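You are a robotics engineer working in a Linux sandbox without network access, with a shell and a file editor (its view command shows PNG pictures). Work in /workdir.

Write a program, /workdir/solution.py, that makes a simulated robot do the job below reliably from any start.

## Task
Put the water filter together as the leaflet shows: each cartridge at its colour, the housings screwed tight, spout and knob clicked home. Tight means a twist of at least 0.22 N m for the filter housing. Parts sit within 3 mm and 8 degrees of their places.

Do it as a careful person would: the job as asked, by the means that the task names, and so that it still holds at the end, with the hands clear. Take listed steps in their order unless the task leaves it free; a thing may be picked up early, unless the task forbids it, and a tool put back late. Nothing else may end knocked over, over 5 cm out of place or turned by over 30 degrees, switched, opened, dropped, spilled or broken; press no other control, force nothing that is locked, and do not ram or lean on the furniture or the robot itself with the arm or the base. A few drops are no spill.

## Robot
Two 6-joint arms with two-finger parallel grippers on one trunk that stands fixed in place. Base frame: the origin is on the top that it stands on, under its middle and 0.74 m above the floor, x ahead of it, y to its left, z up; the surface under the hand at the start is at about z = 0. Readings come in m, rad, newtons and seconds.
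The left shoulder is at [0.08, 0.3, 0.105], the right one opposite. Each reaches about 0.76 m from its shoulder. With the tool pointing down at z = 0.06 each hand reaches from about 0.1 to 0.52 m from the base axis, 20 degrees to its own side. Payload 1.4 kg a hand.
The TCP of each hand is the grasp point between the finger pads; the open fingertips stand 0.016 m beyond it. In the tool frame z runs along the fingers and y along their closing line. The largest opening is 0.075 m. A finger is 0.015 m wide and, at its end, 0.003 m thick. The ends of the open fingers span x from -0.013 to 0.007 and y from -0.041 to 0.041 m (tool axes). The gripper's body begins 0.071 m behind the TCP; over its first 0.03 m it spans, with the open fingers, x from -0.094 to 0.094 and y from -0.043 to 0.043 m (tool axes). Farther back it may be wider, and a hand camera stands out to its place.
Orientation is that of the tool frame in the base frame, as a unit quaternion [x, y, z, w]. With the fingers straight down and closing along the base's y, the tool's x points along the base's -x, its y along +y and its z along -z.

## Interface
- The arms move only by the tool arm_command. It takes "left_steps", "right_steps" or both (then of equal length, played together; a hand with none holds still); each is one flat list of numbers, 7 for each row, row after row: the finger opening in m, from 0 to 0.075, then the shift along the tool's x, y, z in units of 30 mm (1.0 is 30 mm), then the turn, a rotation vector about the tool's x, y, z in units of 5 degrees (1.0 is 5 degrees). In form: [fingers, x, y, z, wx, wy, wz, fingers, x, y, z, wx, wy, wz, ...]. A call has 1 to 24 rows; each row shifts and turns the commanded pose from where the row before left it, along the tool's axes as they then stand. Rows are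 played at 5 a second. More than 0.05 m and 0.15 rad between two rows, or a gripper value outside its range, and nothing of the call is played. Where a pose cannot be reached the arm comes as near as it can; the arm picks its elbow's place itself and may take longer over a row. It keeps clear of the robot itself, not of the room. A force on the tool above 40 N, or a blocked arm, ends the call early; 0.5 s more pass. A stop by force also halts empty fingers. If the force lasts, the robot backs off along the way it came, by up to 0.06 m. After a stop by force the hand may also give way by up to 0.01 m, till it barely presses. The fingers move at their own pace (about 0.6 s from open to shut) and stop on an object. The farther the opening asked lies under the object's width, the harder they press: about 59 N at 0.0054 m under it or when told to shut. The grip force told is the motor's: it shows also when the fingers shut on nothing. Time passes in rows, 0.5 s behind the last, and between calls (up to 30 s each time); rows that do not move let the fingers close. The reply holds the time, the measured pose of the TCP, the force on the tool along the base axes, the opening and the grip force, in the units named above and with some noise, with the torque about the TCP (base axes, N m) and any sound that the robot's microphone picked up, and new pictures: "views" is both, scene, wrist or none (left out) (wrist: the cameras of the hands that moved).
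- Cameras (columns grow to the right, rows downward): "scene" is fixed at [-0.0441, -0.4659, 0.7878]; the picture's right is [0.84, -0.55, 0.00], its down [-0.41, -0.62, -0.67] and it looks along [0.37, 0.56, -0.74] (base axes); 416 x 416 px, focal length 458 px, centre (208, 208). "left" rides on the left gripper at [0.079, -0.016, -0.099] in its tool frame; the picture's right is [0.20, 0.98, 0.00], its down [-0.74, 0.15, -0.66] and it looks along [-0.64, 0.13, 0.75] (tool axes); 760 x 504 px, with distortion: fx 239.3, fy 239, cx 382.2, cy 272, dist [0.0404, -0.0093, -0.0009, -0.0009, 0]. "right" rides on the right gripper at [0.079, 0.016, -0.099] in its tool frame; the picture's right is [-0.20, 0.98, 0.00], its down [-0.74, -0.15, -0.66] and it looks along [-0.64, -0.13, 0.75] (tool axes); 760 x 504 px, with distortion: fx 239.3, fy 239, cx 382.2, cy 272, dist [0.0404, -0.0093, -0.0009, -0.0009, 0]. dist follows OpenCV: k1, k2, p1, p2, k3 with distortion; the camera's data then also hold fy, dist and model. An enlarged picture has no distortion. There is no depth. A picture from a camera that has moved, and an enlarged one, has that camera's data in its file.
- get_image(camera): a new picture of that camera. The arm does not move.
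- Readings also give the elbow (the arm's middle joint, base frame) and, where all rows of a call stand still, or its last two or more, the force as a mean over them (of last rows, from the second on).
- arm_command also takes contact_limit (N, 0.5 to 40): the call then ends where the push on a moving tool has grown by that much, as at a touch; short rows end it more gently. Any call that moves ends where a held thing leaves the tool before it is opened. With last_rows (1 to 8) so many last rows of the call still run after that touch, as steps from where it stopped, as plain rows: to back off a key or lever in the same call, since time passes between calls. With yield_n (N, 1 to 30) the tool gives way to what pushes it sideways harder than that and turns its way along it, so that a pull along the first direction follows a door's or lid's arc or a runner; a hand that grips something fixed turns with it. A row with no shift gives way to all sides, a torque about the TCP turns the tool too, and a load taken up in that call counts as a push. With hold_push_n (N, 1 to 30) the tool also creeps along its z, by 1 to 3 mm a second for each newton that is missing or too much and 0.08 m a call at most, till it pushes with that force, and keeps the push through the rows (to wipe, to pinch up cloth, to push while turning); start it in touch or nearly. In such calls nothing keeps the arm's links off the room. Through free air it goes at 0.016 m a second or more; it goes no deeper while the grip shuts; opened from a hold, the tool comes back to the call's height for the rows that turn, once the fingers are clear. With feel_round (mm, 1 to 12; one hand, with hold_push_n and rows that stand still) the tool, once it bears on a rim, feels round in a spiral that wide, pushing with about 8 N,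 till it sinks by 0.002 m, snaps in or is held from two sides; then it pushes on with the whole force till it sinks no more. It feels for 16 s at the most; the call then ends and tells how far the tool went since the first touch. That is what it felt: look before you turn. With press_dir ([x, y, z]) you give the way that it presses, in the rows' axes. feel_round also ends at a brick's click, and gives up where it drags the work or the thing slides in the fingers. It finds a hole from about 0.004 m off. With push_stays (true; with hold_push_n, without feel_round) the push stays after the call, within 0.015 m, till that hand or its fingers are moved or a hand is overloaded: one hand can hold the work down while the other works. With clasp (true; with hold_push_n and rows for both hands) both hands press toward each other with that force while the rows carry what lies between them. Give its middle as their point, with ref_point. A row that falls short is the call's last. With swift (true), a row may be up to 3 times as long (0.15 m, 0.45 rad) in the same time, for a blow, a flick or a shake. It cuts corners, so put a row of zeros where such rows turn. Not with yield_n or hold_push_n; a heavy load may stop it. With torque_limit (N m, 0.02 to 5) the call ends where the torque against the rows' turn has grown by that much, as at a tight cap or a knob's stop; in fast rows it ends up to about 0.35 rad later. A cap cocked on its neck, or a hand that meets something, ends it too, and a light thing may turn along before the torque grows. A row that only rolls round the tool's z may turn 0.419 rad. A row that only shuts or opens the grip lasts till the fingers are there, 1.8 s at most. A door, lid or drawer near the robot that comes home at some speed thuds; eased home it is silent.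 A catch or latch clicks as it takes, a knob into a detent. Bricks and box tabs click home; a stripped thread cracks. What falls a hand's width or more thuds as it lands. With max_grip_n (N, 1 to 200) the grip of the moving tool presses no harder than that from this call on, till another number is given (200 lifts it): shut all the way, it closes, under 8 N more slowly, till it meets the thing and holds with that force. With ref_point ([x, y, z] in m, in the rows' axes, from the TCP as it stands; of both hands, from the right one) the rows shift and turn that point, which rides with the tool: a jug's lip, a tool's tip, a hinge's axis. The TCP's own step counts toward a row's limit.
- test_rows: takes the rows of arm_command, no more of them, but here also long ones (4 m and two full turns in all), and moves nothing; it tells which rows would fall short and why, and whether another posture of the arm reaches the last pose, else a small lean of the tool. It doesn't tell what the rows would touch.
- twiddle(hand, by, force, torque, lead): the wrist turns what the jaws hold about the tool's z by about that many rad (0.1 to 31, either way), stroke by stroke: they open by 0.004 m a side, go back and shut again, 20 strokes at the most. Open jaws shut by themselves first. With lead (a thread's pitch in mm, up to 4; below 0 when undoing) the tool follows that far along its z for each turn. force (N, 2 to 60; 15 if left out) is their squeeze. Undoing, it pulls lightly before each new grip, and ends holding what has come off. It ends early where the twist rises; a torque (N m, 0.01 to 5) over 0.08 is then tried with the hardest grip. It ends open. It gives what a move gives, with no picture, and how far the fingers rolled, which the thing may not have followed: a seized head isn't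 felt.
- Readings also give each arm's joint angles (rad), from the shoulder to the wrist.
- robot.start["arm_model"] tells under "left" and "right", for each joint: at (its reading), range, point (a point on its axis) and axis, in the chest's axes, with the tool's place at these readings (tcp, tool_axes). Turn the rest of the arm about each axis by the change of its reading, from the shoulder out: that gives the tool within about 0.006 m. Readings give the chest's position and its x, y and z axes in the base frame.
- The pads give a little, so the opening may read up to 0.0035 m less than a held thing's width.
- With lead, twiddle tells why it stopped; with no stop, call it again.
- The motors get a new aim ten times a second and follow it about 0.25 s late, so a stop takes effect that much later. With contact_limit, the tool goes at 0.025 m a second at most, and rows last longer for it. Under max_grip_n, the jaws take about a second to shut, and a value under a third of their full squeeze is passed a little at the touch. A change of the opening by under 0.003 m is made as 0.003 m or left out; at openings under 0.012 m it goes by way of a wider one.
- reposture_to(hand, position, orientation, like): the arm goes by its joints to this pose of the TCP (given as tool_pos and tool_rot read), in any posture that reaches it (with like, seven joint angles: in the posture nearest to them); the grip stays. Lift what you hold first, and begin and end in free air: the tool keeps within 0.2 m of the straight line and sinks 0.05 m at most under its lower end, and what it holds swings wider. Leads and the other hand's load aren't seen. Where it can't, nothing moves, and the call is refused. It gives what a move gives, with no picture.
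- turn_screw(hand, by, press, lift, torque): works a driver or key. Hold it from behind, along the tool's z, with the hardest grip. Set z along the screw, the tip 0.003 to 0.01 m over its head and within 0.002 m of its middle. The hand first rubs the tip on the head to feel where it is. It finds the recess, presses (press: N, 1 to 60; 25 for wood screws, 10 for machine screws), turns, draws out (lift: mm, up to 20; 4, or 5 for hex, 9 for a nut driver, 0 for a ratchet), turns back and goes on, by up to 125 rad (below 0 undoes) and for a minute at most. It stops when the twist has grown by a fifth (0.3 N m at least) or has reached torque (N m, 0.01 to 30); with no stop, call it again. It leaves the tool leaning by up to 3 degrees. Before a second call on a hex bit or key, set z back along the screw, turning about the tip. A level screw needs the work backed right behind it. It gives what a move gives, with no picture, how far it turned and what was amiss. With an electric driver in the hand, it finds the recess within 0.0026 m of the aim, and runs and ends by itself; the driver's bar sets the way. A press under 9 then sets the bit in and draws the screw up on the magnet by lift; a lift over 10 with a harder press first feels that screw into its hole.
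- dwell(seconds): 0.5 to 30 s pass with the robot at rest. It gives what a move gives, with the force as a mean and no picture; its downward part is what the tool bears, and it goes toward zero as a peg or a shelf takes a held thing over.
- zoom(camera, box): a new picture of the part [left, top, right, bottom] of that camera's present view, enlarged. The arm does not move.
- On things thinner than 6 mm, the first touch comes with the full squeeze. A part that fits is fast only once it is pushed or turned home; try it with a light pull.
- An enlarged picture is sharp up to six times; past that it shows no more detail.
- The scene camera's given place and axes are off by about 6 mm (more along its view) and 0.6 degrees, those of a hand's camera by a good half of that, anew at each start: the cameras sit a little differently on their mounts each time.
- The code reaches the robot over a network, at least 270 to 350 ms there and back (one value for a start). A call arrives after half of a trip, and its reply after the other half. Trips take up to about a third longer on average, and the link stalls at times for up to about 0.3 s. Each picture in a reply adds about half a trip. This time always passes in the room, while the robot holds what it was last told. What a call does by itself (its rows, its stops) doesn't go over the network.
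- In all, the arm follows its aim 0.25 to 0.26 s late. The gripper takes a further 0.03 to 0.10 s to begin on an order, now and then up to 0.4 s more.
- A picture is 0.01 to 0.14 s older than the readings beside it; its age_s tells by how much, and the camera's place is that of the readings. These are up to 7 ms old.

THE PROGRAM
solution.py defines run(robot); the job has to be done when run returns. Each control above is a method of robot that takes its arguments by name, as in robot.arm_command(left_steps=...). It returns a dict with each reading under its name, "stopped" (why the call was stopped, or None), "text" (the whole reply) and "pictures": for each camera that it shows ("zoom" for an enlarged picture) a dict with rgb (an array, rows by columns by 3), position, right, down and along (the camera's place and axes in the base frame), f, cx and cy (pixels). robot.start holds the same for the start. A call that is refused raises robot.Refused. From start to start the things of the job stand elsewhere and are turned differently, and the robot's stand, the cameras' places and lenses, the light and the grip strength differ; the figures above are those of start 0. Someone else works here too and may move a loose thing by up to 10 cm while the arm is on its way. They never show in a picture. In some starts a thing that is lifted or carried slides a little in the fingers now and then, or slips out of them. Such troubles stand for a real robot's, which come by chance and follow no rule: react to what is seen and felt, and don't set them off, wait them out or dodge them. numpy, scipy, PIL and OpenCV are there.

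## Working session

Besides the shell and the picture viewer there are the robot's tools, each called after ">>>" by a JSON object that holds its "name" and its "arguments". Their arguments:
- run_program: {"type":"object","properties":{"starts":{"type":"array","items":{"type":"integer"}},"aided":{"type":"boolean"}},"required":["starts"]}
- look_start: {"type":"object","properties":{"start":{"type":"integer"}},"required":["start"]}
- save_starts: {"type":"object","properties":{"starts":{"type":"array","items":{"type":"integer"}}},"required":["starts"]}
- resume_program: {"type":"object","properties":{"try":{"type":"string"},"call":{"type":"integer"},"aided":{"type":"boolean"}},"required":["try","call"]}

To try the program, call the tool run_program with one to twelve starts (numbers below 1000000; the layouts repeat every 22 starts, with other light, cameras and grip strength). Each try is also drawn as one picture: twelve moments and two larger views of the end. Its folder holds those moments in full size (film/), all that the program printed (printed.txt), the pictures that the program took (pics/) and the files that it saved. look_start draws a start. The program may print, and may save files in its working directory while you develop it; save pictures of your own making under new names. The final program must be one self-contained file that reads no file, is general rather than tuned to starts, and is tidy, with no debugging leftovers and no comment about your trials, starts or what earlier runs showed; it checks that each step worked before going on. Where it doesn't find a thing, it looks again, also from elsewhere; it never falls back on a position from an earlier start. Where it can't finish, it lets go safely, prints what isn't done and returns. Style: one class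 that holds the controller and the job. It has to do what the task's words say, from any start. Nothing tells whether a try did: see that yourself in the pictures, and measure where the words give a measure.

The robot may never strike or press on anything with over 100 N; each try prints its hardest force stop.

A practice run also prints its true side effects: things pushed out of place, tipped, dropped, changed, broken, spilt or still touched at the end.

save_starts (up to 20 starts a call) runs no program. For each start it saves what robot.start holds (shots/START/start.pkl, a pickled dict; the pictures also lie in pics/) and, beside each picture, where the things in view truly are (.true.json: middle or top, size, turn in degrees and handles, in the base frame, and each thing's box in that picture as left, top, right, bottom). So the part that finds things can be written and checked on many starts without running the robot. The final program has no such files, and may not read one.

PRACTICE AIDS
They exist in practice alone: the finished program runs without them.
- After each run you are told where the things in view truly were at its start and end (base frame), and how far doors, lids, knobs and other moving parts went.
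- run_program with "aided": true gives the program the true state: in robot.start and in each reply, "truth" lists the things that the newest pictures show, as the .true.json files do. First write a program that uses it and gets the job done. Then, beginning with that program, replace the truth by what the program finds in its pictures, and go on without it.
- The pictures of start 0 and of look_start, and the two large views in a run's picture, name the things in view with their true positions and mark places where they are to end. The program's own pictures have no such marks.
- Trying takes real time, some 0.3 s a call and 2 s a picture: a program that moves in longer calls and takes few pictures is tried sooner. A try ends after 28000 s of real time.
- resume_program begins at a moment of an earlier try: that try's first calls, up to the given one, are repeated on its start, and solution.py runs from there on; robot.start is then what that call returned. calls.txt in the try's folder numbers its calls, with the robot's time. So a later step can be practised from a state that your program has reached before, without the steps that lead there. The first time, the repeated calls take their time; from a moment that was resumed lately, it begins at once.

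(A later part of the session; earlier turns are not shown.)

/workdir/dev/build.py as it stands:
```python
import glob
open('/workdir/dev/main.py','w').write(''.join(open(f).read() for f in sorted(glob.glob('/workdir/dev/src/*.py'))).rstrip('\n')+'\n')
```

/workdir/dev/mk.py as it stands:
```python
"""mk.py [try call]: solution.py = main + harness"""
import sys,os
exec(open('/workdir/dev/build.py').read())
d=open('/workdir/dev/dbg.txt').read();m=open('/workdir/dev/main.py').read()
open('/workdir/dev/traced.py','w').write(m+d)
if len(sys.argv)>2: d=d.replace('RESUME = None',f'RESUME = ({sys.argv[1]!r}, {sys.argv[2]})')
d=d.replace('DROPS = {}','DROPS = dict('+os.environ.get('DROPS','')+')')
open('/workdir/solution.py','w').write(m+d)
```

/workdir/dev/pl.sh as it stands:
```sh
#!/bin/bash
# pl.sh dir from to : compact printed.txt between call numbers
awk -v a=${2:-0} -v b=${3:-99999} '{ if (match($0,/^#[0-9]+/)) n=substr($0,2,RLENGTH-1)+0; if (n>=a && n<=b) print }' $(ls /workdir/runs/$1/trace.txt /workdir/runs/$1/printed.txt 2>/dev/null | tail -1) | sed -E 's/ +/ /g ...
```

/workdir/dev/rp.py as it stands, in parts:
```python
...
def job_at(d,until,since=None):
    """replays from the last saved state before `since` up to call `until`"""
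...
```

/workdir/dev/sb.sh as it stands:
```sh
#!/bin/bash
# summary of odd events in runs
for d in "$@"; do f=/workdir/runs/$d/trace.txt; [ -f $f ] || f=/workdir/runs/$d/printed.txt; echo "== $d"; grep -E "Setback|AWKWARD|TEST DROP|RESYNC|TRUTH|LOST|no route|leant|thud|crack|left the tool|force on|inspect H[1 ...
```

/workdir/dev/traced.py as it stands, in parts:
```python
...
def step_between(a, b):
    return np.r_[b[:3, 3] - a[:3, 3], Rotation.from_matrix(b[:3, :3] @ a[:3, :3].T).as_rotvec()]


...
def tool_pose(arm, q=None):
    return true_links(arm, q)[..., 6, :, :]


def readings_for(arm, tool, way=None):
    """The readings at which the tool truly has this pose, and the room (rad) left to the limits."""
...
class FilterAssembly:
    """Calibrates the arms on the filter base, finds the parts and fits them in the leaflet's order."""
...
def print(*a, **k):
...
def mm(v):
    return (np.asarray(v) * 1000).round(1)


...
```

```bash
cd /workdir/dev; ./pl.sh 042_start14 | grep -v "  look\| look [lr]" | head -90
```

```text
#769 1701s === step 10 chrome spout try 2
#770 1701s take chrome spout [150.1 -158.9 12.1] ax [8. -83. 996.] left tilt 60 at [-1.2 0. 101.9]
 chrome spout n1 75 0.73 0.86/0.60 [149.2 -159. 13. ] ax [4. -78. 997.] moved [-1.2 0.2 0.9] yaw -90.0/-90.0 ERR [-1.4 0.9 2.5] tilt 4.5/4
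#783 1732s shut 7.9 59.8
 inspect H0 [40, 35, 22] 0.74 of 66 [148.2 -159.4 40.5] ax [3. -67. 998.] moved [-0.4 -0.9 -0.6] yaw -90.4/-90.0 ERR [-1.8 0.3 2.3] tilt 3.9/4
#785 1734s TEST DROP (0.753240660227001, 0.0199)
#786 1742s LOST chrome spout [19.5 -138. 74.5] ax [1. -4. 1000.]
Setback: the spout slipped out of the fingers.
#786 1742s === recover
#787 1744s === step 10 chrome spout try 4
#788 1744s TRUTH filter spout [75. -200. 18.] 92 -160.0
 chrome spout n2 98 0.79 1.00/1.00 [74.6 -117.2 21.1] ax [350. -936. -43.] moved [-0.1 -0.3 0.8] yaw -159.5/-160.0 ERR [0.1 -1.3 -0.2] tilt 92.5/92
 chrome spout n2 24 0.21 -0.38/1.20 UNSOUND [153.7 -156.8 10. ] ax [-3. 1. 1000.] moved [0.2 -0. 0.1] yaw 43.6/-160.0 ERR [99.5 63.2 71.1] tilt 0.2/92
 chrome spout n2 30 0.26 -0.17/1.20 UNSOUND [18.4 -137.2 46.4] ax [59. 47. 997.] moved [0.6 0.4 0.3] yaw 63.4/-160.0 ERR [-39. 92.3 105.2] tilt 4.3/92
 chrome spout n3 197 0.81 2.00/2.00 [74.3 -117. 22.1] ax [353. -934. -47.] moved [-0.2 0.1 1.5] yaw -159.3/-160.0 ERR [0. -1. 0.4] tilt 92.7/92
 chrome spout n3 55 0.24 -0.38/1.80 UNSOUND [151.5 -158.7 10.1] ax [-83. -49. 995.] moved [-0.8 -0.1 -0.1] yaw -153.8/-160.0 ERR [44.1 24.7 67.9] tilt 5.5/92
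 chrome spout n3 55 0.23 -0.43/1.80 UNSOUND [21.3 -137.6 49. ] ax [30. -57. 998.] moved [0.4 -0.7 3. ] yaw -42.0/-160.0 ERR [-29.8 38.6 108.1] tilt 3.7/92
#793 1764s take chrome spout [74.3 -117. 22.1] ax [353. -934. -47.] right AWKWARDAWKWARD tilt 80 at [-0. -10.7 87.9]
 chrome spout n1 85 0.89 0.14/0.51 [77.1 -118.6 24.5] ax [337. -938. -86.] moved [1.6 -1.9 -0.7] yaw -160.3/-160.0 ERR [1.4 -2.5 -0.5] tilt 94.9/92
#806 1797s shut 7.8 60.1
 inspect H0 [29, 24, 18] 0.68 of 60 [72.8 -119.3 50.3] ax [344. -936. -72.] moved [-0. -0.3 -0.8] yaw -159.9/-158.0 ERR [-0.2 -2.2 -0.6] tilt 94.1/93
 inspect H0 [41, 33, 27] 0.80 of 59 [18.7 -137.4 73.9] ax [6. 20. 1000.] moved [-0.3 0.3 0.1] yaw -88.8/-92.0 ERR [-2.3 1.2 3.5] tilt 1.2/2
#818 1826s lower 20.0 [19.3 -138.3 64.5] ax [8. 5. 1000.]
 inspect H0 [40, 10, 27] 0.75 of 59 [18.2 -137.8 65.8] ax [25. -1. 1000.] moved [-0.1 0.1 -0.1] yaw -88.8/-92.0 ERR [-0.3 1.1 3.8] tilt 1.4/1
#825 1836s lower 18.0 [21.7 -137.2 66.1] ax [-8. -11. 1000.]
#827 1839s press 2.5 [23.3 -133.9 65.6] ax [-23. -34. 999.] [2.2, -0.2, 4.1] 
#833 1847s lower 22.6 [21.6 -137.4 67.7] ax [-0. -2. 1000.]
#835 1851s press 2.5 [23.9 -133.8 66. ] ax [-14. -29. 1000.] [2.2, -0.1, 2.2] 
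#841 1858s lower 23.0 [21.3 -137. 68.4] ax [1. -4. 1000.]
#843 1862s press 2.5 [24.3 -133.9 65.5] ax [-24. -24. 999.] [1.3, 0.3, 2.0] 
#849 1869s lower 22.5 [19.3 -135.4 68.8] ax [-1. -5. 1000.]
#851 1873s press 2.5 [17.6 -137.3 53. ] ax [8. 7. 1000.] [2.5, -0.2, -0.4] 
 chrome spout n1 61 0.72 0.84/0.60 [19.9 -139. 45.4] ax [26. 16. 1000.] moved [1.9 0.2 -0.6] yaw -90.5/-92.0 ERR [2.8 1.2 -1.2] tilt 1.7/0
#855 1879s === step 10 chrome spout try 5
 chrome spout n2 87 0.79 1.96/1.20 [19.8 -139.4 44.1] ax [11. 6. 1000.] moved [-1.3 -1.1 -1.3] yaw -92.0/-92.0 ERR [0.6 0.1 -2.8] tilt 0.7/0
#862 1899s take chrome spout [19.8 -139.4 44.1] ax [11. 6. 1000.] left tilt 40 at [-6.3 0. 119.1]
 chrome spout n1 36 0.75 0.90/0.60 [19.6 -139.4 43.7] ax [-0. -6. 1000.] moved [-0.9 -0.9 -0.4] yaw -90.5/-92.0 ERR [0.4 -0.9 -3.5] tilt 0.3/0
#870 1924s shut 7.9 59.8
#876 1931s lower -2.3 [19.6 -138.9 44.2] ax [-2. 0. 1000.]
#877 1933s press 7 [19.4 -137.2 41.5] ax [-1. -9. 1000.] [-0.4, 0.4, 7.3] 
#878 1934s press 12 [18.3 -136. 39.2] ax [2. -9. 1000.] [1.0, -1.6, 17.6] 
 #879 heard: snap
#879 1936s press 16 [16.1 -134.4 36.6] ax [2. -12. 1000.] [1.1, -0.1, 19.1] CLICK
#880 1937s press 19 [15.6 -133.2 33.8] ax [9. -15. 1000.] [-1.0, -1.2, 21.9] CLICK
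 chrome spout n1 41 0.79 0.98/0.60 [19.8 -138.1 47.1] ax [-6. -25. 1000.] moved [-0.7 -2. 1. ] yaw -90.9/-91.0 ERR [-0.2 -2. 0.3] tilt 1.5/0
#884 1944s === step 10 chrome spout try 6
The filter is put together.
#887 1954s end; cpu 35
```

```bash
cd /workdir/dev; python mk.py; cp -r src src_043; df -h /workdir | tail -1
```

```text
/dev/vda        252G  8.2G   73G  11% /
```

>>> {"name": "run_program", "arguments": {"starts": [10,15,16,17,18,19], "aided": true}}

```text
start 10: the program ran to its end; ended at 1807 s after 820 calls; force stops 0; side effects: none; picture: runs/043_start10/film.png
truly, at the start (base frame, m): housing seal middle [0.415, 0.34, 0.021], turned -90.0 degrees; sediment cartridge middle [0.194, 0.387, 0.055], turned 92.0 degrees; housing seal middle [0.415, 0.248, 0.021], turned -90.0 degrees; carbon cartridge middle [0.311, 0.44, 0.055], turned -108.0 degrees; housing seal middle [0.415, 0.156, 0.021], turned -90.0 degrees; ceramic cartridge middle [0.226, 0.483, 0.055], turned -138.0 degrees; filter housing middle [0.245, -0.08, 0.066], turned -90.0 degrees; filter housing middle [0.251, -0.135, 0.037], turned 111.0 degrees; filter housing middle [0.34, -0.125, 0.066], turned -90.0 degrees; filter spout middle [0.43, -0.048, 0.087], turned -90.0 degrees; flow knob middle [0.484, 0.029, 0.021], turned -72.0 degrees; water filter base middle [0.28, 0.145, 0.046], turned -90.0 degrees; grey filter board middle [0.355, 0.145, 0.014], turned -90.0 degrees
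truly, at the end (base frame, m): housing seal middle [0.278, 0.102, 0.048], turned 152.0 degrees; sediment cartridge middle [0.278, 0.265, 0.107], turned 92.0 degrees; housing seal middle [0.277, 0.266, 0.048], turned -17.0 degrees; carbon cartridge middle [0.278, 0.184, 0.107], turned -165.0 degrees; housing seal middle [0.278, 0.184, 0.048], turned -30.0 degrees; ceramic cartridge middle [0.278, 0.101, 0.107], turned 132.0 degrees; filter housing middle [0.278, 0.266, 0.106], turned -53.0 degrees; filter housing middle [0.278, 0.102, 0.106], turned 4.0 degrees; filter housing middle [0.278, 0.184, 0.106], turned -69.0 degrees; filter spout middle [0.298, -0.022, 0.125], turned -90.0 degrees; flow knob middle [0.253, 0.032, 0.06], turned 145.0 degrees
The filter is put together.

start 15: the program ran to its end; ended at 1704 s after 773 calls; force stops 0; side effects: none; picture: runs/043_start15/film.png
truly, at the start (base frame, m): housing seal middle [0.365, 0.24, 0.021], turned -90.0 degrees; sediment cartridge middle [0.173, 0.278, 0.055], turned -78.0 degrees; housing seal middle [0.365, 0.148, 0.021], turned -90.0 degrees; carbon cartridge middle [0.291, 0.294, 0.055], turned 112.0 degrees; housing seal middle [0.365, 0.056, 0.021], turned -90.0 degrees; ceramic cartridge middle [0.167, 0.473, 0.017], turned 176.0 degrees; filter housing middle [0.195, -0.18, 0.066], turned -90.0 degrees; filter housing middle [0.189, -0.312, 0.037], turned -176.0 degrees; filter housing middle [0.301, -0.234, 0.066], turned -99.0 degrees; filter spout middle [0.38, -0.149, 0.087], turned -90.0 degrees; flow knob middle [0.43, 0.022, 0.021], turned 12.0 degrees; grey filter board middle [0.305, 0.045, 0.014], turned -90.0 degrees; water filter base middle [0.23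, 0.045, 0.046], turned -90.0 degrees; leaflet middle [0.584, 0.022, 0.133], turned -90.0 degrees
truly, at the end (base frame, m): housing seal middle [0.228, 0.002, 0.048], turned -59.0 degrees; sediment cartridge middle [0.228, 0.166, 0.107], turned -77.0 degrees; housing seal middle [0.228, 0.167, 0.048], turned -46.0 degrees; carbon cartridge middle [0.228, 0.084, 0.107], turned 67.0 degrees; housing seal middle [0.228, 0.084, 0.048], turned -91.0 degrees; ceramic cartridge middle [0.228, 0.002, 0.107], turned -29.0 degrees; filter housing middle [0.228, 0.166, 0.106], turned -54.0 degrees; filter housing middle [0.229, 0.002, 0.106], turned -139.0 degrees; filter housing middle [0.229, 0.084, 0.106], turned -64.0 degrees; filter spout middle [0.249, -0.121, 0.125], turned -91.0 degrees; flow knob middle [0.203, -0.068, 0.06], turned -33.0 degrees
The filter is put together.

start 16: the program ran to its end; ended at 1689 s after 755 calls; force stops 0; side effects: none; picture: runs/043_start16/film.png
truly, at the start (base frame, m): housing seal middle [0.365, 0.39, 0.021], turned -90.0 degrees; sediment cartridge middle [0.262, 0.513, 0.055], turned -77.0 degrees; housing seal middle [0.365, 0.298, 0.021], turned -90.0 degrees; carbon cartridge middle [0.33, 0.53, 0.055], turned -138.0 degrees; housing seal middle [0.365, 0.206, 0.021], turned -90.0 degrees; ceramic cartridge middle [0.153, 0.546, 0.055], turned -129.0 degrees; filter housing middle [0.195, -0.03, 0.066], turned -90.0 degrees; filter housing middle [0.15, -0.115, 0.037], turned 146.0 degrees; filter housing middle [0.321, -0.096, 0.037], turned 168.0 degrees; filter spout middle [0.38, 0.002, 0.087], turned -90.0 degrees; flow knob middle [0.438, 0.165, 0.021], turned -78.0 degrees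; grey filter board middle [0.305, 0.195, 0.014], turned -90.0 degrees; water filter base middle [0.23, 0.195, 0.046], turned -90.0 degrees; leaflet middle [0.59, 0.193, 0.133], turned -92.0 degrees
truly, at the end (base frame, m): housing seal middle [0.228, 0.152, 0.048], turned 151.0 degrees; sediment cartridge middle [0.228, 0.315, 0.107], turned -76.0 degrees; housing seal middle [0.227, 0.315, 0.048], turned 0.0 degrees; carbon cartridge middle [0.228, 0.234, 0.107], turned 162.0 degrees; housing seal middle [0.228, 0.234, 0.048], turned -34.0 degrees; ceramic cartridge middle [0.229, 0.152, 0.107], turned 111.0 degrees; filter housing middle [0.228, 0.315, 0.106], turned -23.0 degrees; filter housing middle [0.229, 0.151, 0.106], turned -102.0 degrees; filter housing middle [0.228, 0.233, 0.106], turned 43.0 degrees; filter spout middle [0.248, 0.028, 0.125], turned -91.0 degrees; flow knob middle [0.203, 0.081, 0.06], turned -153.0 degrees; water filter base middle [0.228, 0.195, 0.046], turned -90.0 degrees
The filter is put together.

start 17: the program ran to its end; ended at 1287 s after 565 calls; force stops 0; side effects: none; picture: runs/043_start17/film.png
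truly, at the start (base frame, m): housing seal middle [0.415, 0.34, 0.021], turned -90.0 degrees; sediment cartridge middle [0.289, 0.349, 0.055], turned 160.0 degrees; housing seal middle [0.415, 0.248, 0.021], turned -90.0 degrees; carbon cartridge middle [0.34, 0.433, 0.055], turned 46.0 degrees; housing seal middle [0.415, 0.156, 0.021], turned -90.0 degrees; ceramic cartridge middle [0.223, 0.482, 0.055], turned 5.0 degrees; filter housing middle [0.245, -0.08, 0.066], turned -90.0 degrees; filter housing middle [0.28, -0.203, 0.037], turned 160.0 degrees; filter housing middle [0.326, -0.113, 0.037], turned -93.0 degrees; filter spout middle [0.43, -0.048, 0.087], turned -90.0 degrees; flow knob middle [0.373, 0.072, 0.021], turned -93.0 degrees; grey filter board middle [0.355, 0.145, 0.014], turned -90.0 degrees; water filter base middle [0.28, 0.145, 0.046], turned -90.0 degrees; leaflet middle [0.64, 0.178, 0.133], turned -88.0 degrees
truly, at the end (base frame, m): housing seal middle [0.279, 0.102, 0.048], turned 87.0 degrees; sediment cartridge middle [0.279, 0.266, 0.107], turned 130.0 degrees; housing seal middle [0.279, 0.266, 0.048], turned -16.0 degrees; carbon cartridge middle [0.279, 0.184, 0.107], turned -15.0 degrees; housing seal middle [0.279, 0.183, 0.048], turned 0.0 degrees; ceramic cartridge middle [0.279, 0.101, 0.107], turned -93.0 degrees; filter housing middle [0.28, 0.266, 0.106], turned -118.0 degrees; filter housing middle [0.458, -0.122, 0.037], turned 163.0 degrees; filter housing middle [0.28, 0.184, 0.106], turned 174.0 degrees; filter spout middle [0.43, -0.049, 0.087], turned -90.0 degrees; flow knob middle [0.373, 0.072, 0.021], turned -93.0 degrees
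Not fitted: blue housing, teal knob, chrome spout.

start 18: the program ran to its end; ended at 1798 s after 783 calls; force stops 0; side effects: none; picture: runs/043_start18/film.png
truly, at the start (base frame, m): housing seal middle [0.415, 0.34, 0.021], turned -90.0 degrees; sediment cartridge middle [0.265, 0.411, 0.055], turned 110.0 degrees; housing seal middle [0.415, 0.248, 0.021], turned -90.0 degrees; carbon cartridge middle [0.397, 0.434, 0.055], turned -70.0 degrees; housing seal middle [0.415, 0.156, 0.021], turned -90.0 degrees; ceramic cartridge middle [0.231, 0.486, 0.055], turned 165.0 degrees; filter housing middle [0.203, -0.07, 0.037], turned 157.0 degrees; filter housing middle [0.272, -0.207, 0.037], turned -134.0 degrees; filter housing middle [0.34, -0.125, 0.066], turned -90.0 degrees; filter spout middle [0.43, -0.049, 0.087], turned -90.0 degrees; flow knob middle [0.491, 0.008, 0.021], turned -31.0 degrees; grey filter board middle [0.355, 0.145, 0.014], turned -90.0 degrees; water filter base middle [0.28, 0.145, 0.046], turned -90.0 degrees; leaflet middle [0.649, 0.145, 0.133], turned -90.0 degrees
truly, at the end (base frame, m): sediment cartridge middle [0.28, 0.265, 0.107], turned 80.0 degrees; housing seal middle [0.279, 0.265, 0.048], turned -19.0 degrees; carbon cartridge middle [0.279, 0.183, 0.107], turned -131.0 degrees; ceramic cartridge middle [0.279, 0.101, 0.107], turned 75.0 degrees; filter housing middle [0.28, 0.101, 0.106], turned 90.0 degrees; filter housing middle [0.28, 0.183, 0.106], turned -120.0 degrees; filter housing middle [0.28, 0.265, 0.106], turned -39.0 degrees; filter spout middle [0.3, -0.022, 0.125], turned -89.0 degrees; flow knob middle [0.253, 0.031, 0.06], turned 27.0 degrees
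The filter is put together.

start 19: the program ran to its end; ended at 1755 s after 781 calls; force stops 0; side effects: none; picture: runs/043_start19/film.png
truly, at the start (base frame, m): housing seal middle [0.415, 0.24, 0.021], turned -90.0 degrees; sediment cartridge middle [0.202, 0.246, 0.055], turned 82.0 degrees; housing seal middle [0.415, 0.148, 0.021], turned -90.0 degrees; carbon cartridge middle [0.278, 0.317, 0.055], turned 41.0 degrees; housing seal middle [0.415, 0.056, 0.021], turned -90.0 degrees; ceramic cartridge middle [0.208, 0.36, 0.055], turned 4.0 degrees; filter housing middle [0.194, -0.173, 0.037], turned 157.0 degrees; filter housing middle [0.22, -0.296, 0.037], turned 37.0 degrees; filter housing middle [0.362, -0.229, 0.037], turned 69.0 degrees; filter spout middle [0.43, -0.148, 0.087], turned -90.0 degrees; flow knob middle [0.431, -0.005, 0.021], turned 21.0 degrees; grey filter board middle [0.355, 0.045, 0.014], turned -90.0 degrees; water filter base middle [0.28, 0.045, 0.046], turned -90.0 degrees; leaflet middle [0.644, 0.076, 0.133], turned -93.0 degrees
truly, at the end (base frame, m): housing seal middle [0.278, 0.002, 0.048], turned -60.0 degrees; sediment cartridge middle [0.279, 0.166, 0.107], turned 37.0 degrees; housing seal middle [0.279, 0.166, 0.048], turned -29.0 degrees; carbon cartridge middle [0.279, 0.084, 0.107], turned -4.0 degrees; housing seal middle [0.279, 0.084, 0.048], turned -47.0 degrees; ceramic cartridge middle [0.278, 0.002, 0.107], turned -87.0 degrees; filter housing middle [0.279, 0.084, 0.106], turned 40.0 degrees; filter housing middle [0.279, 0.002, 0.106], turned -28.0 degrees; filter housing middle [0.28, 0.166, 0.106], turned -30.0 degrees; filter spout middle [0.298, -0.122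, 0.125], turned -90.0 degrees; flow knob middle [0.253, -0.068, 0.06], turned 171.0 degrees
The filter is put together.
```

```bash
cd /workdir/dev; N=40 ./sb.sh 043_start10 043_start15 043_start16 043_start17 043_start18 043_start19
```

```text
== 043_start10
      1  inspect H1 [19, 49, 43] share 1.00 of 41 [-1.6 38.7 88.9] ax [4. -2. 1000.] moved [-0.4 0.1 -4.2] ERR [-0.4 0.6 -1.1] tilt 0.3/0
      1 #690 1497s LOST teal knob [-26. -114. 49.] ax [0. 0. 1000.]
      1  no route (0.02, 0.5)
      1  no route (0.02, 0.1)
      1 The filter is put together.
== 043_start15
      1 Setback: the fingers met something on their way to the knob.
      1  no route (0.02, 0.5)
      1  no route (0.02, 0.1)
      2  no route (0.02, 0.5)
      1 The filter is put together.
== 043_start16
      1  inspect H1 [29, 36, 27] share 0.78 of 64 [-46.1 -265. 64.9] ax [-588. -809. 5.] moved [0.2 0.5 0.4] ERR [-0. 0.7 -0.8] tilt 89.7/90
      1 #702 1572s RESYNC left [-7.1 -3.4 -27.8 -36.8 -28.9 1.7] [-0.1, 0.6, -8.1]
      1 #705 1582s RESYNC left [5.3 4.7 21.8 36.9 24. -7.6] [2.5, -1.0, 3.1]
      1 The filter is put together.
== 043_start17
      1 Setback: the fingers met something on their way to the housing.
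      1 #268 588s TRUTH filter housing [48. -237. 37.] 90 87.0
      1 #271 599s TRUTH filter housing [48. -231. 37.] 90 86.0
      1 #369 820s LOST blue housing [-7.7 -254.7 36.8] ax [999. -50. -0.]
      1 Setback: the housing is not where it was.
      1  inspect H2 [18, 45, 48] share 0.85 of 71 [104.1 -231.6 57.9] ax [-998. 54. -7.] moved [2.4 0.4 -6.4] ERR [0.2 -1.5 -2.5] tilt 90.4/90
      1  inspect H1 [35, 65, 61] share 0.89 of 73 [-0. 38.3 162.7] ax [-17. 2. 1000.] moved [-0. 0.1 -4.4] ERR [1. -1.6 -1.4] tilt 1.0/2
      1 Setback: the fingers met something on their way to the housing.
      1  inspect H1 [46, 50, 32] share 0.96 of 54 [-20.7 -396.7 62.8] ax [380. 925. 6.] moved [0.9 1.4 -1.7] ERR [0.6 3.1 -0.9] tilt 89.7/90
      1 #555 1259s RESYNC left [13.5 11.3 -2.7 -37.2 57.4 2.4] [-4.5, -1.4, -3.6]
      1 #557 1261s TRUTH ceramic cartridge [2. -36. 110.] 11 -87.0
      1  inspect H3 [-21, -18, -13, 25] share 0.86 of 64 [4.8 -76.4 151.5] ax [-94. 289. 953.] moved [3.7 -10.7 -21.9] ERR [0.6 -1.3 -1.2] tilt 17.7/18
     22 Setback: out of reach.
      1 #563 1280s RESYNC left [-10.4 -9.3 7. 40.2 -49.1 -8. ] [-0.2, -0.3, -1.5]
      1 Not fitted: blue housing, teal knob, chrome spout.
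== 043_start18
      1 #7 21s TRUTH filter housing [203. -70. 37.] 90 157.0
      1 #21 58s TRUTH filter housing [188. -66. 36.] 87 159.0
      1 #25 72s TRUTH filter housing [81. -24. 27.] 90 -19.0
      1  inspect H1 [50, 52, 47] share 0.87 of 63 [-44.9 -309.7 63.1] ax [681. -732. 15.] moved [1.5 -0.2 -2.4] ERR [0.3 0.3 -1. ] tilt 89.1/90
      1 #515 1136s take blue housing [-217.3 -222.7 26.8] ax [323. 946. 0.] left AWKWARDAWKWARD tilt -45 at [-7.3 -4.2 112.1]
      1 Setback: the fingers met something on their way to the knob.
      1  no route (0.02, 0.5)
      1 #681 1559s TRUTH flow knob [208. -53. 21.] 0 -34.0
      1 #681 1559s LOST teal knob [209.1 -137.6 10. ] ax [0. 0. 1000.]
      1 Setback: the knob is not where it was.
      1 The filter is put together.
== 043_start19
      1  inspect H2 [20, 22, 50] share 0.93 of 61 [-195.4 50.8 28.7] ax [0. -2. 1000.] moved [-2.8 -4.8 -2.8] ERR [-0.4 -0.3 -0.3] tilt 0.1/0
      1 #517 1162s TRUTH housing seal [-1. -43. 48.] 0 -60.0
      1 #535 1204s RESYNC left [-7.7 -4.1 -6.8 9.5 -22.1 0.9] [0.0, 0.3, -1.8]
      1 Setback: the fingers met something on their way to the housing.
      1 The filter is put together.
```

```bash
cd /workdir/dev; ./pl.sh 043_start17 500 570 | head -80
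```

```text
#502 1122s look l 160 0.91 
 blue housing n1 81 0.99 0.62/0.98 [0.4 38.2 47.9] ax [2. 1. 1000.] moved [0.5 0.3 -1.6] ERR [0.5 0.3 -2.1] tilt 0.2/0
#502 1122s === step 7 blue housing try 5
#503 1122s === step 8 blue housing try 1
#506 1130s look l 58 0.98 
 blue housing n1 75 0.89 1.00/1.00 [-22. -401.2 34.7] ax [378. 926. 9.] moved [-0.4 -1.6 -1.6] ERR [-0.8 -1.3 -1.8] tilt 89.5/89
#506 1130s take blue housing [-22. -401.2 36.8] ax [378. 926. -0.] left tilt -45 at [-2.1 0. 56.7]
#508 1139s look l 15 1.0 
 blue housing n1 59 0.89 0.57/1.00 [-23.1 -401.4 35.1] ax [380. 925. 8.] moved [-1. -0.2 -1.2] ERR [-1.8 -1.6 -1.4] tilt 89.5/89
Setback: the fingers met something on their way to the housing.
#511 1145s === recover
#514 1152s look l 114 0.96 
 red cartridge n1 64 0.85 0.00/0.00 [-0.3 -43.2 62.2] ax [2. 8. 1000.] moved [-0.2 1.2 0.7] ERR [0.8 0.2 0.2] tilt 0.5/0
#514 1152s === step 8 blue housing try 3
#515 1152s take blue housing [-23.1 -401.4 36.8] ax [381. 925. 0.] right tilt 75 at [-1.6 0.4 101.5]
#520 1174s look r 19 0.5 UNS
 blue housing n1 63 0.77 0.68/1.00 [-21.9 -400.7 37.2] ax [374. 927. 1.] moved [0.8 0.8 0.4] ERR [-1. -0.8 0.2] tilt 89.9/89
#526 1184s shut 53.2 35.7
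#528 1187s look r 33 0.7 
 inspect H1 [46, 50, 32] 0.96 of 54 [-20.7 -396.7 62.8] ax [380. 925. 6.] moved [0.9 1.4 -1.7] ERR [0.6 3.1 -0.9] tilt 89.7/90
#531 1201s look r 119 0.94 
 inspect H0 [53, 46, 40] 0.89 of 54 [-143.7 -81.6 28.4] ax [11. 17. 1000.] moved [0.2 -0. 0.2] ERR [-0.1 1.4 0.4] tilt 1.2/1
#531 1201s set down at [-144. -78. 0.] [0. 0. 1.]
#536 1210s lower 8.0 [-146.1 -78.1 8.6] ax [3. 1. 1000.]
#538 1213s press 2.5 [-144.7 -79.8 -0.5] ax [8. 9. 1000.] [0.7, -0.8, 5.0] 
#541 1219s === step 8 blue housing try 4
#542 1219s take blue housing [-144. -78. 0.] ax [0. 0. 1000.] left tilt 30 at [0.1 -0.1 77.2]
#547 1238s look l 100 0.93 
 blue housing n1 77 0.91 0.89/0.98 [-144.9 -82.1 -1.1] ax [-3. 2. 1000.] moved [-1.1 -3.9 -1.1] ERR [-0.1 -0.9 -1.1] tilt 0.2/0
#552 1248s shut 53.2 36.7
#554 1250s look l 81 0.86 
 inspect H0 [66, 58, 52] 0.93 of 60 [-146. -79. 26.8] ax [1. -18. 1000.] moved [-0. -0.4 0.3] ERR [-1. -1. -1.2] tilt 1.0/1
#555 1259s RESYNC left [13.5 11.3 -2.7 -37.2 57.4 2.4] [-4.5, -1.4, -3.6]
#557 1261s TRUTH ceramic cartridge [2. -36. 110.] 11 -87.0
#557 1261s look l 60 0.97 
 inspect H3 [-21, -18, -13, 25] 0.86 of 64 [4.8 -76.4 151.5] ax [-94. 289. 953.] moved [3.7 -10.7 -21.9] ERR [0.6 -1.3 -1.2] tilt 17.7/18
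#557 1261s lower 99.0 [4.8 -76.4 151.5] ax [-94. 289. 953.]
Setback: out of reach.
#557 1261s === recover
Setback: out of reach.
#557 1261s === recover
Setback: out of reach.
#557 1261s === recover
Setback: out of reach.
#557 1261s === recover
Setback: out of reach.
#557 1261s === recover
Setback: out of reach.
#557 1261s === recover
Setback: out of reach.
#557 1261s === recover
Setback: out of reach.
#557 1261s === recover
Setback: out of reach.
#557 1261s === recover
Setback: out of reach.
#557 1261s === recover
Setback: out of reach.
#557 1261s === recover
Setback: out of reach.
#557 1261s === recover
Setback: out of reach.
#557 1261s === recover
Setback: out of reach.
#557 1261s === recover
Setback: out of reach.
#557 1261s === recover
Setback: out of reach.
#557 1261s === recover
Setback: out of reach.
#557 1261s === recover
Setback: out of reach.
#557 1261s === recover
Setback: out of reach.
#557 1261s === recover
Setback: out of reach.
#557 1261s === recover
Setback: out of reach.
#557 1261s === recover
Setback: out of reach.
```

View /workdir/runs/043_start17/film.png

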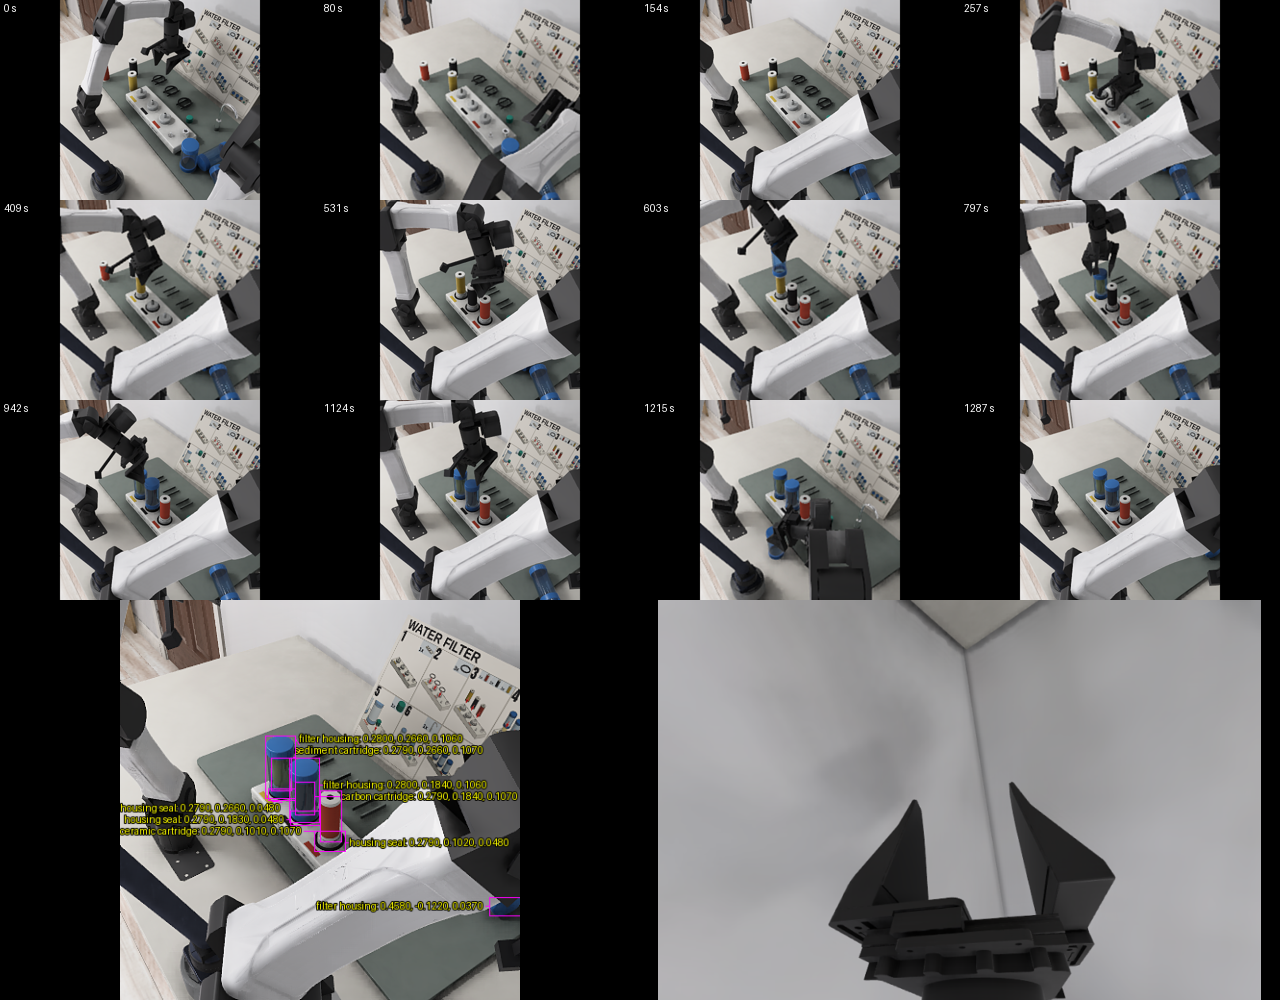

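```bash
cd /workdir/dev; for d in 15 17 18 19; do echo == $d; grep -B6 "fingers met" /workdir/runs/043_start$d/trace.txt | sed -E 's/ +/ /g; s/\[ /[/g' | cut -c1-170; done; ./pl.sh 043_start10 670 705;  ./pl.sh 043_start16 695 712
```

```text
== 15
 measure blue housing n1 good 77 share 0.92 score 0.60/1.00 [0.6 -43.9 48.1] ax [2. 1. 1000.] moved [0.6 0.2 -1.4] ERR [0.6 0.2 -1.9] tilt 0.1/0
#654 1426s === step 8 blue housing try 3
#655 1426s === step 9 teal knob try 1
#656 1426s take teal knob [199.4 -22.7 10. ] ax [0. -0. 1000.] right tilt 30 at [-2.2 -2.2 20.4]
#661 1442s look r 50 0.93 
 measure teal knob n1 good 30 share 0.73 score 0.91/0.91 [200.2 -22.4 9.1] ax [-0. 0. 1000.] moved [0.8 0.3 -0.9] ERR [-0.8 1.6 -0.9] tilt 0.0/0
Setback: the fingers met something on their way to the knob.
== 17
 measure red cartridge n1 good 80 share 0.98 score 0.88/1.00 [-0.4 -43.6 61.1] ax [-5. 6. 1000.] moved [-0.6 0.7 -0.4] ERR [-0.6 -0.3 -0.9] tilt 0.4/0
#241 530s === step 5 red cartridge try 2
#242 530s === step 6 blue housing try 1
#243 530s take blue housing [-34.9 -225.2 10. ] ax [-0. 0. 1000.] left tilt 30 at [-0.1 0.1 77.2]
#245 537s look l 48 0.89 
 measure blue housing n1 good 79 share 0.94 score 0.67/0.67 [-34.9 -225.5 8.9] ax [0. 1. 1000.] moved [0.1 -0.3 -1.1] ERR [0.1 -0.5 -1.1] tilt 0.0/0
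Setback: the fingers met something on their way to the housing.
--
#503 1122s === step 8 blue housing try 1
#506 1130s look l 58 0.98 
 measure blue housing n1 good 75 share 0.89 score 1.00/1.00 [-22. -401.2 34.7] ax [378. 926. 9.] moved [-0.4 -1.6 -1.6] ERR [-0.8 -1.3 -1.8] tilt 89.5/89
#506 1130s take blue housing [-22. -401.2 36.8] ax [378. 926. -0.] left tilt -45 at [-2.1 0. 56.7]
#508 1139s look l 15 1.0 
 measure blue housing n1 good 59 share 0.89 score 0.57/1.00 [-23.1 -401.4 35.1] ax [380. 925. 8.] moved [-1. -0.2 -1.2] ERR [-1.8 -1.6 -1.4] tilt 89.5/89
Setback: the fingers met something on their way to the housing.
== 18
 measure blue housing n1 good 78 share 0.95 score 0.36/0.97 [0.2 -43.7 47.8] ax [2. 2. 1000.] moved [0.3 0.4 -1.7] ERR [0.3 0.4 -2.2] tilt 0.2/0
#666 1511s === step 8 blue housing try 4
#667 1511s === step 9 teal knob try 1
#668 1511s take teal knob [209.6 -136.2 10. ] ax [-0. 0. 1000.] left tilt -15 at [0.8 2.9 20.5]
#671 1523s look l 41 0.73 
 measure teal knob n1 good 33 share 0.82 score 1.00/1.00 [209.1 -137.5 9.1] ax [-3. -3. 1000.] moved [-0.5 -1.3 -0.9] ERR [-1.9 -0.6 -0.9] tilt 0.2/0
Setback: the fingers met something on their way to the knob.
== 19
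#548 1241s lower 8.0 [24.3 413.8 4.9] ax [-2. 5. 1000.]
#550 1244s press 2.5 [24.9 410.8 -1.5] ax [-11. 22. 1000.] [-0.8, -0.2, 6.0] 
#553 1250s === step 8 blue housing try 2
#554 1250s take blue housing [24. 414. 0.] ax [0. 0. 1000.] left tilt 30 at [-0. -0.1 77.2]
#557 1260s look l 24 0.96 
 measure blue housing n1 good 81 share 0.95 score 0.87/1.00 [26.6 411.6 -1.1] ax [-2. -2. 1000.] moved [2.5 -2.6 -1.1] ERR [0.5 -0.6 -1.1] tilt 0.2/0
Setback: the fingers met something on their way to the housing.
#670 1457s lower 13.0 [-25.7 -114.4 62.1] ax [-4. 2. 1000.]
#672 1460s press 2.5 [-24.7 -110.9 56.5] ax [-7. -14. 1000.] [-0.2, 0.9, 3.8] 
#673 1461s press 7 [-25.2 -111.5 55.8] ax [-7. -11. 1000.] [0.6, 0.2, 9.4] 
#674 1463s press 12 [-26.1 -113.1 54.6] ax [-3. -3. 1000.] [-2.2, -2.2, 13.6] 
#675 1464s press 16 [-26.7 -113.6 53.7] ax [-4. -1. 1000.] [0.2, -0.2, 18.8] 
#676 1465s press 19 [-27.8 -115.6 50.3] ax [2. 8. 1000.] [-0.5, 0.4, 21.1] 
#677 1467s press 22 [-28.6 -116.1 46.9] ax [6. 17. 1000.] [0.4, -0.4, 23.7] 
#678 1468s press 25 [-29.3 -116.2 46.1] ax [2. 12. 1000.] [-2.0, -4.1, 26.7] 
#679 1470s press 28 [-29.6 -116.3 45.7] ax [3. 13. 1000.] [-0.5, -0.4, 31.8] 
#680 1471s press 31 [-28.7 -117.1 45.1] ax [4. 13. 1000.] [-1.2, -1.5, 33.2] 
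#681 1472s press 34 [-29.2 -117.4 44.6] ax [5. 14. 1000.] [-1.6, 0.6, 35.9] 
#685 1480s look r 110 0.74 
 teal knob n1 4 0.10 -0.32/0.56 UNSOUND [-26. -113.8 61. ] ax [-0. 0. 1000.] moved [0. 0.2 12. ] ERR [17. 13.2 13. ] tilt 0.0/90
#687 1487s look r 188 0.9 
 teal knob n1 0 0.00 -0.96/0.95 UNSOUND [-26. -114. 49.] ax [-0. 0. 1000.] moved [0. 0. 0.] ERR [17. 13. 1.] tilt 0.0/90
#690 1497s look r 106 0.86 
 teal knob n1 2 0.05 -0.89/1.00 UNSOUND [-25.9 -114.1 50.7] ax [0. -0. 1000.] moved [0.1 -0.1 1.7] ERR [17.1 12.9 2.7] tilt 0.0/90
#690 1497s LOST teal knob [-26. -114. 49.] ax [0. 0. 1000.]
#690 1497s === step 9 teal knob try 2
#694 1508s look r 141 0.93 
 teal knob n2 28 0.67 1.10/1.29 [-43.1 -123.6 44.3] ax [-98. -25. 995.] moved [-0.6 -1.4 -1.3] ERR [-1.2 3.1 -3.8] tilt 5.8/90
 teal knob n2 42 1.00 1.32/1.32 [-52.5 -130.5 56. ] ax [855. 477. 203.] moved [0.5 0.4 0. ] ERR [-0.1 1.7 -0.8] tilt 78.3/90
 teal knob n2 0 0.00 -1.11/0.99 UNSOUND [-26. -114. 49.] ax [0. 0. 1000.] moved [0. 0. 0.] ERR [17. 13. 1.] tilt 0.0/90
#696 1515s look r 194 0.84 
 teal knob n1 41 1.00 0.99/0.99 [-52. -130. 55.6] ax [738. 643. 202.] moved [-0.8 2.4 -0.4] ERR [-0.9 4.1 -1.2] tilt 78.3/90
#698 1519s look r 191 0.92 
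 teal knob n1 38 1.00 1.00/1.00 [-50.2 -130.7 54.7] ax [766. 610. 200.] moved [2.2 -1.1 -0.9] ERR [1.3 3. -2.1] tilt 78.4/90
#700 1523s look r 220 0.95 
 teal knob n1 39 1.00 1.00/1.00 [-47.7 -131.1 54.2] ax [674. 712. 197.] moved [1.4 0.8 -0.5] ERR [2.7 3.8 -2.6] tilt 78.6/90
#700 1523s take teal knob [-32.9 -115.4 58.5] ax [-674. -712. -197.] left tilt 90 at [-8. 0. 14.]
#704 1545s look l 81 0.84 
 teal knob n1 26 0.62 0.53/0.93 [-35.2 -117.9 59.1] ax [-718. -669. -196.] moved [-2.8 -2.1 0.6] ERR [-0.1 1.7 -2. ] tilt 101.3/90
#695 1551s take chrome spout [151.4 -159.5 11.9] ax [-6. -65. 998.] left tilt 20 at [0.3 0. 87.2]
#697 1559s look l 37 0.69 
 chrome spout n1 72 0.69 0.78/0.60 [149.6 -159.8 10.9] ax [10. -98. 995.] moved [-0.6 -2.7 -1.2] yaw -90.4/-90.0 ERR [-1.9 -2.4 -0.4] tilt 5.6/4
#701 1569s shut 7.7 50.2
#702 1572s RESYNC left [-7.1 -3.4 -27.8 -36.8 -28.9 1.7] [-0.1, 0.6, -8.1]
#704 1574s look l 37 0.7 
 inspect H0 [36, 30, 26] 0.80 of 54 [151.7 -164.4 75.8] ax [-53. -24. 998.] moved [0.1 0.2 -0.4] yaw -90.3/-89.0 ERR [-3.6 -2.3 -0.1] tilt 3.3/3
#705 1582s RESYNC left [5.3 4.7 21.8 36.9 24. -7.6] [2.5, -1.0, 3.1]
#707 1584s look l 43 0.77 
 inspect H0 [35, 29, 24] 0.79 of 53 [19.3 -137.5 77.4] ax [3. -18. 1000.] moved [0.1 -0. 0.2] yaw -90.1/-89.0 ERR [-3.6 -0.9 1.9] tilt 1.0/1
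```

```bash
cd /workdir/dev; cat > w3.py <<'EOF'
from rp import *
import traced
orig=FilterAssembly.slip_round
def slip(s,arm,part,tool,back):
    try: orig(s,arm,part,tool,back)
    finally:
        t=tool_pose(arm);print('SLIP',part.kind.name,'dev tool axes',mm((t[:3,3]-tool[:3,3])@tool[:3,:3]),'world',mm(t[:3,3]-tool[:3,3]),'rot',mm(step_between(tool,t)[3:]),'F',s.reply[arm.name+'_force'],'q',arm.q.round(2),'room',readings_for(arm,tool)[1].round(2))
FilterAssembly.slip_round=slip
for d,n in (('043_start15',667),('043_start17',250),('043_start17',513),('043_start18',676),('043_start19',562)):
    print(d);job_at(d,n,n-8)
EOF
python w3.py 2>&1 | grep -E "^04|SLIP|DIVERG" | sed -E 's/ +/ /g'; grep -h -A3 "lower 13.0" /workdir/runs/0{33,35,36,43}*/trace.txt | grep -E "press 2.5|lower 13" | sed -E 's/ +/ /g' | cut -c1-100
```

```text
043_start15
SLIP knob dev tool axes [-4.8 -0.3 -1.7] world [2.5 2.2 3.9] rot [ 10. -11.6 -0.4] F [-4.2, -3.5, -0.6] q [ 0.71 0.56 -0.07 0.54 0.04 -0.03] room 0.48
043_start17
SLIP housing dev tool axes [4.9 2.4 1.8] world [ 0.4 4. -4. ] rot [15.1 1. -0.3] F [-0.4, 0.9, 0.9] q [-1.12 0.27 0.14 0.63 0.03 -0.06] room 0.58
043_start17
SLIP housing dev tool axes [-3.9 1.8 -3.1] world [ 1.5 -1.3 5. ] rot [-13.7 -11.9 -4.5] F [-1.4, 3.2, 0.2] q [-1.04 0.77 -0.38 0.61 -0.61 0.76] room 0.33
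043_start18
SLIP knob dev tool axes [-1.9 2.8 4.8] world [-2.5 1.3 -5.2] rot [ 3.8 10.9 0.7] F [1.8, -1.2, 0.9] q [-0.44 0.9 -0.61 1.16 -0.28 -1.71] room 0.2
043_start19
SLIP housing dev tool axes [ 3.3 -2.6 3.1] world [ 0.2 -2.9 -4.3] rot [-18.8 7.9 -6.5] F [-1.1, 1.3, 2.0] q [ 0.54 -0.17 0.66 0.61 -0. 0.03] room 0.54
#627 1416s lower 13.0 [ -26.3 -114. 62.8] ax [ 5. 0. 1000.]
#629 1419s press 2.5 [ -26.2 -113.6 62.1] ax [ -6. 4. 1000.] [-1.4, 1.9, 3.7] 
#634 1425s lower 13.0 [ -23.8 -113.9 61.6] ax [ -2. -3. 1000.]
#636 1428s press 2.5 [ -24.5 -113.2 51.7] ax [ -0. -4. 1000.] [-0.5, 1.8, 2.9] 
#963 2202s lower 13.0 [ -27.4 -112.9 61.9] ax [ 5. 2. 1000.]
#965 2205s press 2.5 [ -26.9 -114.2 51.8] ax [ 3. -3. 1000.] [-0.7, -0.3, 5.4] 
#663 1529s lower 13.0 [ -24.9 -115.4 65.4] ax [ -8. 12. 1000.]
#665 1532s press 2.5 [ -24.3 -115. 65.4] ax [ -10. 15. 1000.] [-1.7, 3.2, 5.0] 
#671 1540s lower 13.0 [ -24.2 -115.1 65.4] ax [ -0. 10. 1000.]
#673 1543s press 2.5 [ -23.9 -115. 65.5] ax [ -3. 12. 1000.] [-1.3, 1.5, 4.8] 
#679 1551s lower 13.0 [ -23.1 -114.2 65.5] ax [ -4. 10. 1000.]
#681 1554s press 2.5 [ -25.3 -115.2 65.4] ax [ -8. 19. 1000.] [-1.3, 2.8, 4.3] 
#687 1562s lower 13.0 [ -25.5 -115.1 65.8] ax [ -8. 19. 1000.]
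#689 1566s press 2.5 [ -25. -115.1 65.6] ax [ -10. 22. 1000.] [-1.8, 1.9, 5.2] 
#695 1573s lower 13.0 [ -25.1 -115.2 65.5] ax [ -9. 9. 1000.]
#697 1576s press 2.5 [ -24.8 -115.1 65.6] ax [ -12. 11. 1000.] [-0.1, 3.0, 5.0] 
#703 1584s lower 13.0 [ -24.9 -115.6 65.4] ax [ -4. 3. 1000.]
#705 1587s press 2.5 [ -25.1 -115.4 65.5] ax [ -4. 2. 1000.] [-0.5, 2.9, 5.3] 
#711 1595s lower 13.0 [ -26. -115.5 65.3] ax [ -13. 8. 1000.]
#713 1598s press 2.5 [ -25.4 -115.1 65.4] ax [ -20. 13. 1000.] [-0.2, 1.4, 5.8] 
#719 1606s lower 13.0 [ -25.7 -115.7 65.5] ax [ -13. 3. 1000.]
#721 1609s press 2.5 [ -25.4 -115.4 65.3] ax [ -12. 2. 1000.] [-0.8, 0.9, 5.5] 
#727 1617s lower 13.0 [ -25.7 -115.8 65.4] ax [ -4. 2. 1000.]
#729 1620s press 2.5 [ -25.6 -115.5 65.4] ax [ -1. 3. 1000.] [-0.5, -0.2, 5.0] 
#735 1628s lower 13.0 [ -25. -115.3 65.2] ax [ -1. 3. 1000.]
#737 1631s press 2.5 [ -25.2 -115.5 65.2] ax [ 2. 4. 1000.] [-0.9, 1.3, 5.4] 
#743 1639s lower 13.0 [ -24.6 -114.8 65.4] ax [ 10. 11. 1000.]
#745 1642s press 2.5 [ -24.8 -114.8 65.3] ax [ 4. 15. 1000.] [0.0, 0.3, 5.1] 
#751 1650s lower 13.0 [ -24.5 -114.2 65.2] ax [ -2. 13. 1000.]
#753 1654s press 2.5 [ -25.1 -114.6 65.2] ax [ -3. 20. 1000.] [-1.7, 2.1, 6.0] 
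#759 1661s lower 13.0 [ -25.9 -114.6 65.5] ax [ -11. 14. 1000.]
#761 1665s press 2.5 [ -26.2 -114.9 65.5] ax [ -12. 16. 1000.] [-1.5, 2.4, 2.7] 
#789 1725s lower 13.0 [ -25. -112.9 61.5] ax [ -0. -4. 1000.]
#791 1728s press 2.5 [ -26.8 -113. 50.1] ax [ 4. -4. 1000.] [-1.1, 0.3, 4.4] 
#666 1520s lower 13.0 [ -25.3 -114.6 62.1] ax [ 1. 5. 1000.]
#668 1524s press 2.5 [ -25. -115.3 49.2] ax [ 1. 7. 1000.] [0.9, 0.9, 5.0] 
#587 1328s lower 13.0 [ -26.3 -113.8 62.4] ax [ -4. -0. 1000.]
#589 1331s press 2.5 [ -26.4 -114. 52.6] ax [ -6. -0. 1000.] [0.6, -0.5, 4.9] 
#942 2236s lower 13.0 [ -24.7 -113.5 63. ] ax [ -4. 4. 1000.]
#944 2239s press 2.5 [ -26.1 -113.6 49.4] ax [ -1. -2. 1000.] [1.1, -1.5, 5.2] 
#660 1486s lower 13.0 [ -24.9 -114.2 62.3] ax [ -3. 2. 1000.]
#662 1489s press 2.5 [ -26.3 -114.4 48.7] ax [ 2. -1. 1000.] [0.5, 1.8, 3.2] 
#759 1686s lower 13.0 [ -25.4 -113.7 61.8] ax [ 0. -2. 1000.]
#761 1689s press 2.5 [ -25.8 -114.6 48.9] ax [ -0. 4. 1000.] [1.5, 0.3, 5.4] 
#702 1576s lower 13.0 [ -26.9 -114.2 62.2] ax [ -4. 2. 1000.]
#704 1579s press 2.5 [ -25.8 -113.9 49.2] ax [ -2. -0. 1000.] [0.3, 1.1, 2.3] 
#670 1457s lower 13.0 [ -25.7 -114.4 62.1] ax [ -4. 2. 1000.]
#672 1460s press 2.5 [ -24.7 -110.9 56.5] ax [ -7. -14. 1000.] [-0.2, 0.9, 3.8] 
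#748 1648s lower 13.0 [ -25.9 -115.2 61.9] ax [ -4. 2. 1000.]
#750 1651s press 2.5 [ -25.9 -113.4 49.3] ax [ -1. -2. 1000.] [0.8, -0.4, 3.0] 
#696 1511s lower 13.0 [ -25.9 -114. 60.1] ax [ 3. -6. 1000.]
#698 1514s press 2.5 [ -25.8 -113.4 48.9] ax [ 2. -5. 1000.] [1.2, -1.5, 5.2] 
#665 1512s lower 13.0 [ -25.6 -114.1 62.7] ax [ -5. 1. 1000.]
#667 1515s press 2.5 [ -25.2 -114.4 62.5] ax [ -9. 5. 1000.] [0.9, -0.4, 5.1] 
#674 1524s press 2.5 [ -23.9 -114.3 62.5] ax [ -7. 9. 1000.] [-1.4, -1.5, 5.5] 
#710 1633s lower 13.0 [ -25.8 -113.7 61.6] ax [ -0. -1. 1000.]
#712 1636s press 2.5 [ -25.7 -113.1 49.6] ax [ -2. -2. 1000.] [-0.2, 0.2, 4.5] 
#722 1623s lower 13.0 [ -25.5 -114.4 62.4] ax [ 2. 1. 1000.]
#724 1626s press 2.5 [ -26.4 -114.4 50.8] ax [ 1. -0. 1000.] [-1.5, -0.1, 2.7] grep: /workdir/runs/033*/trace.txt: No such file or directory
```

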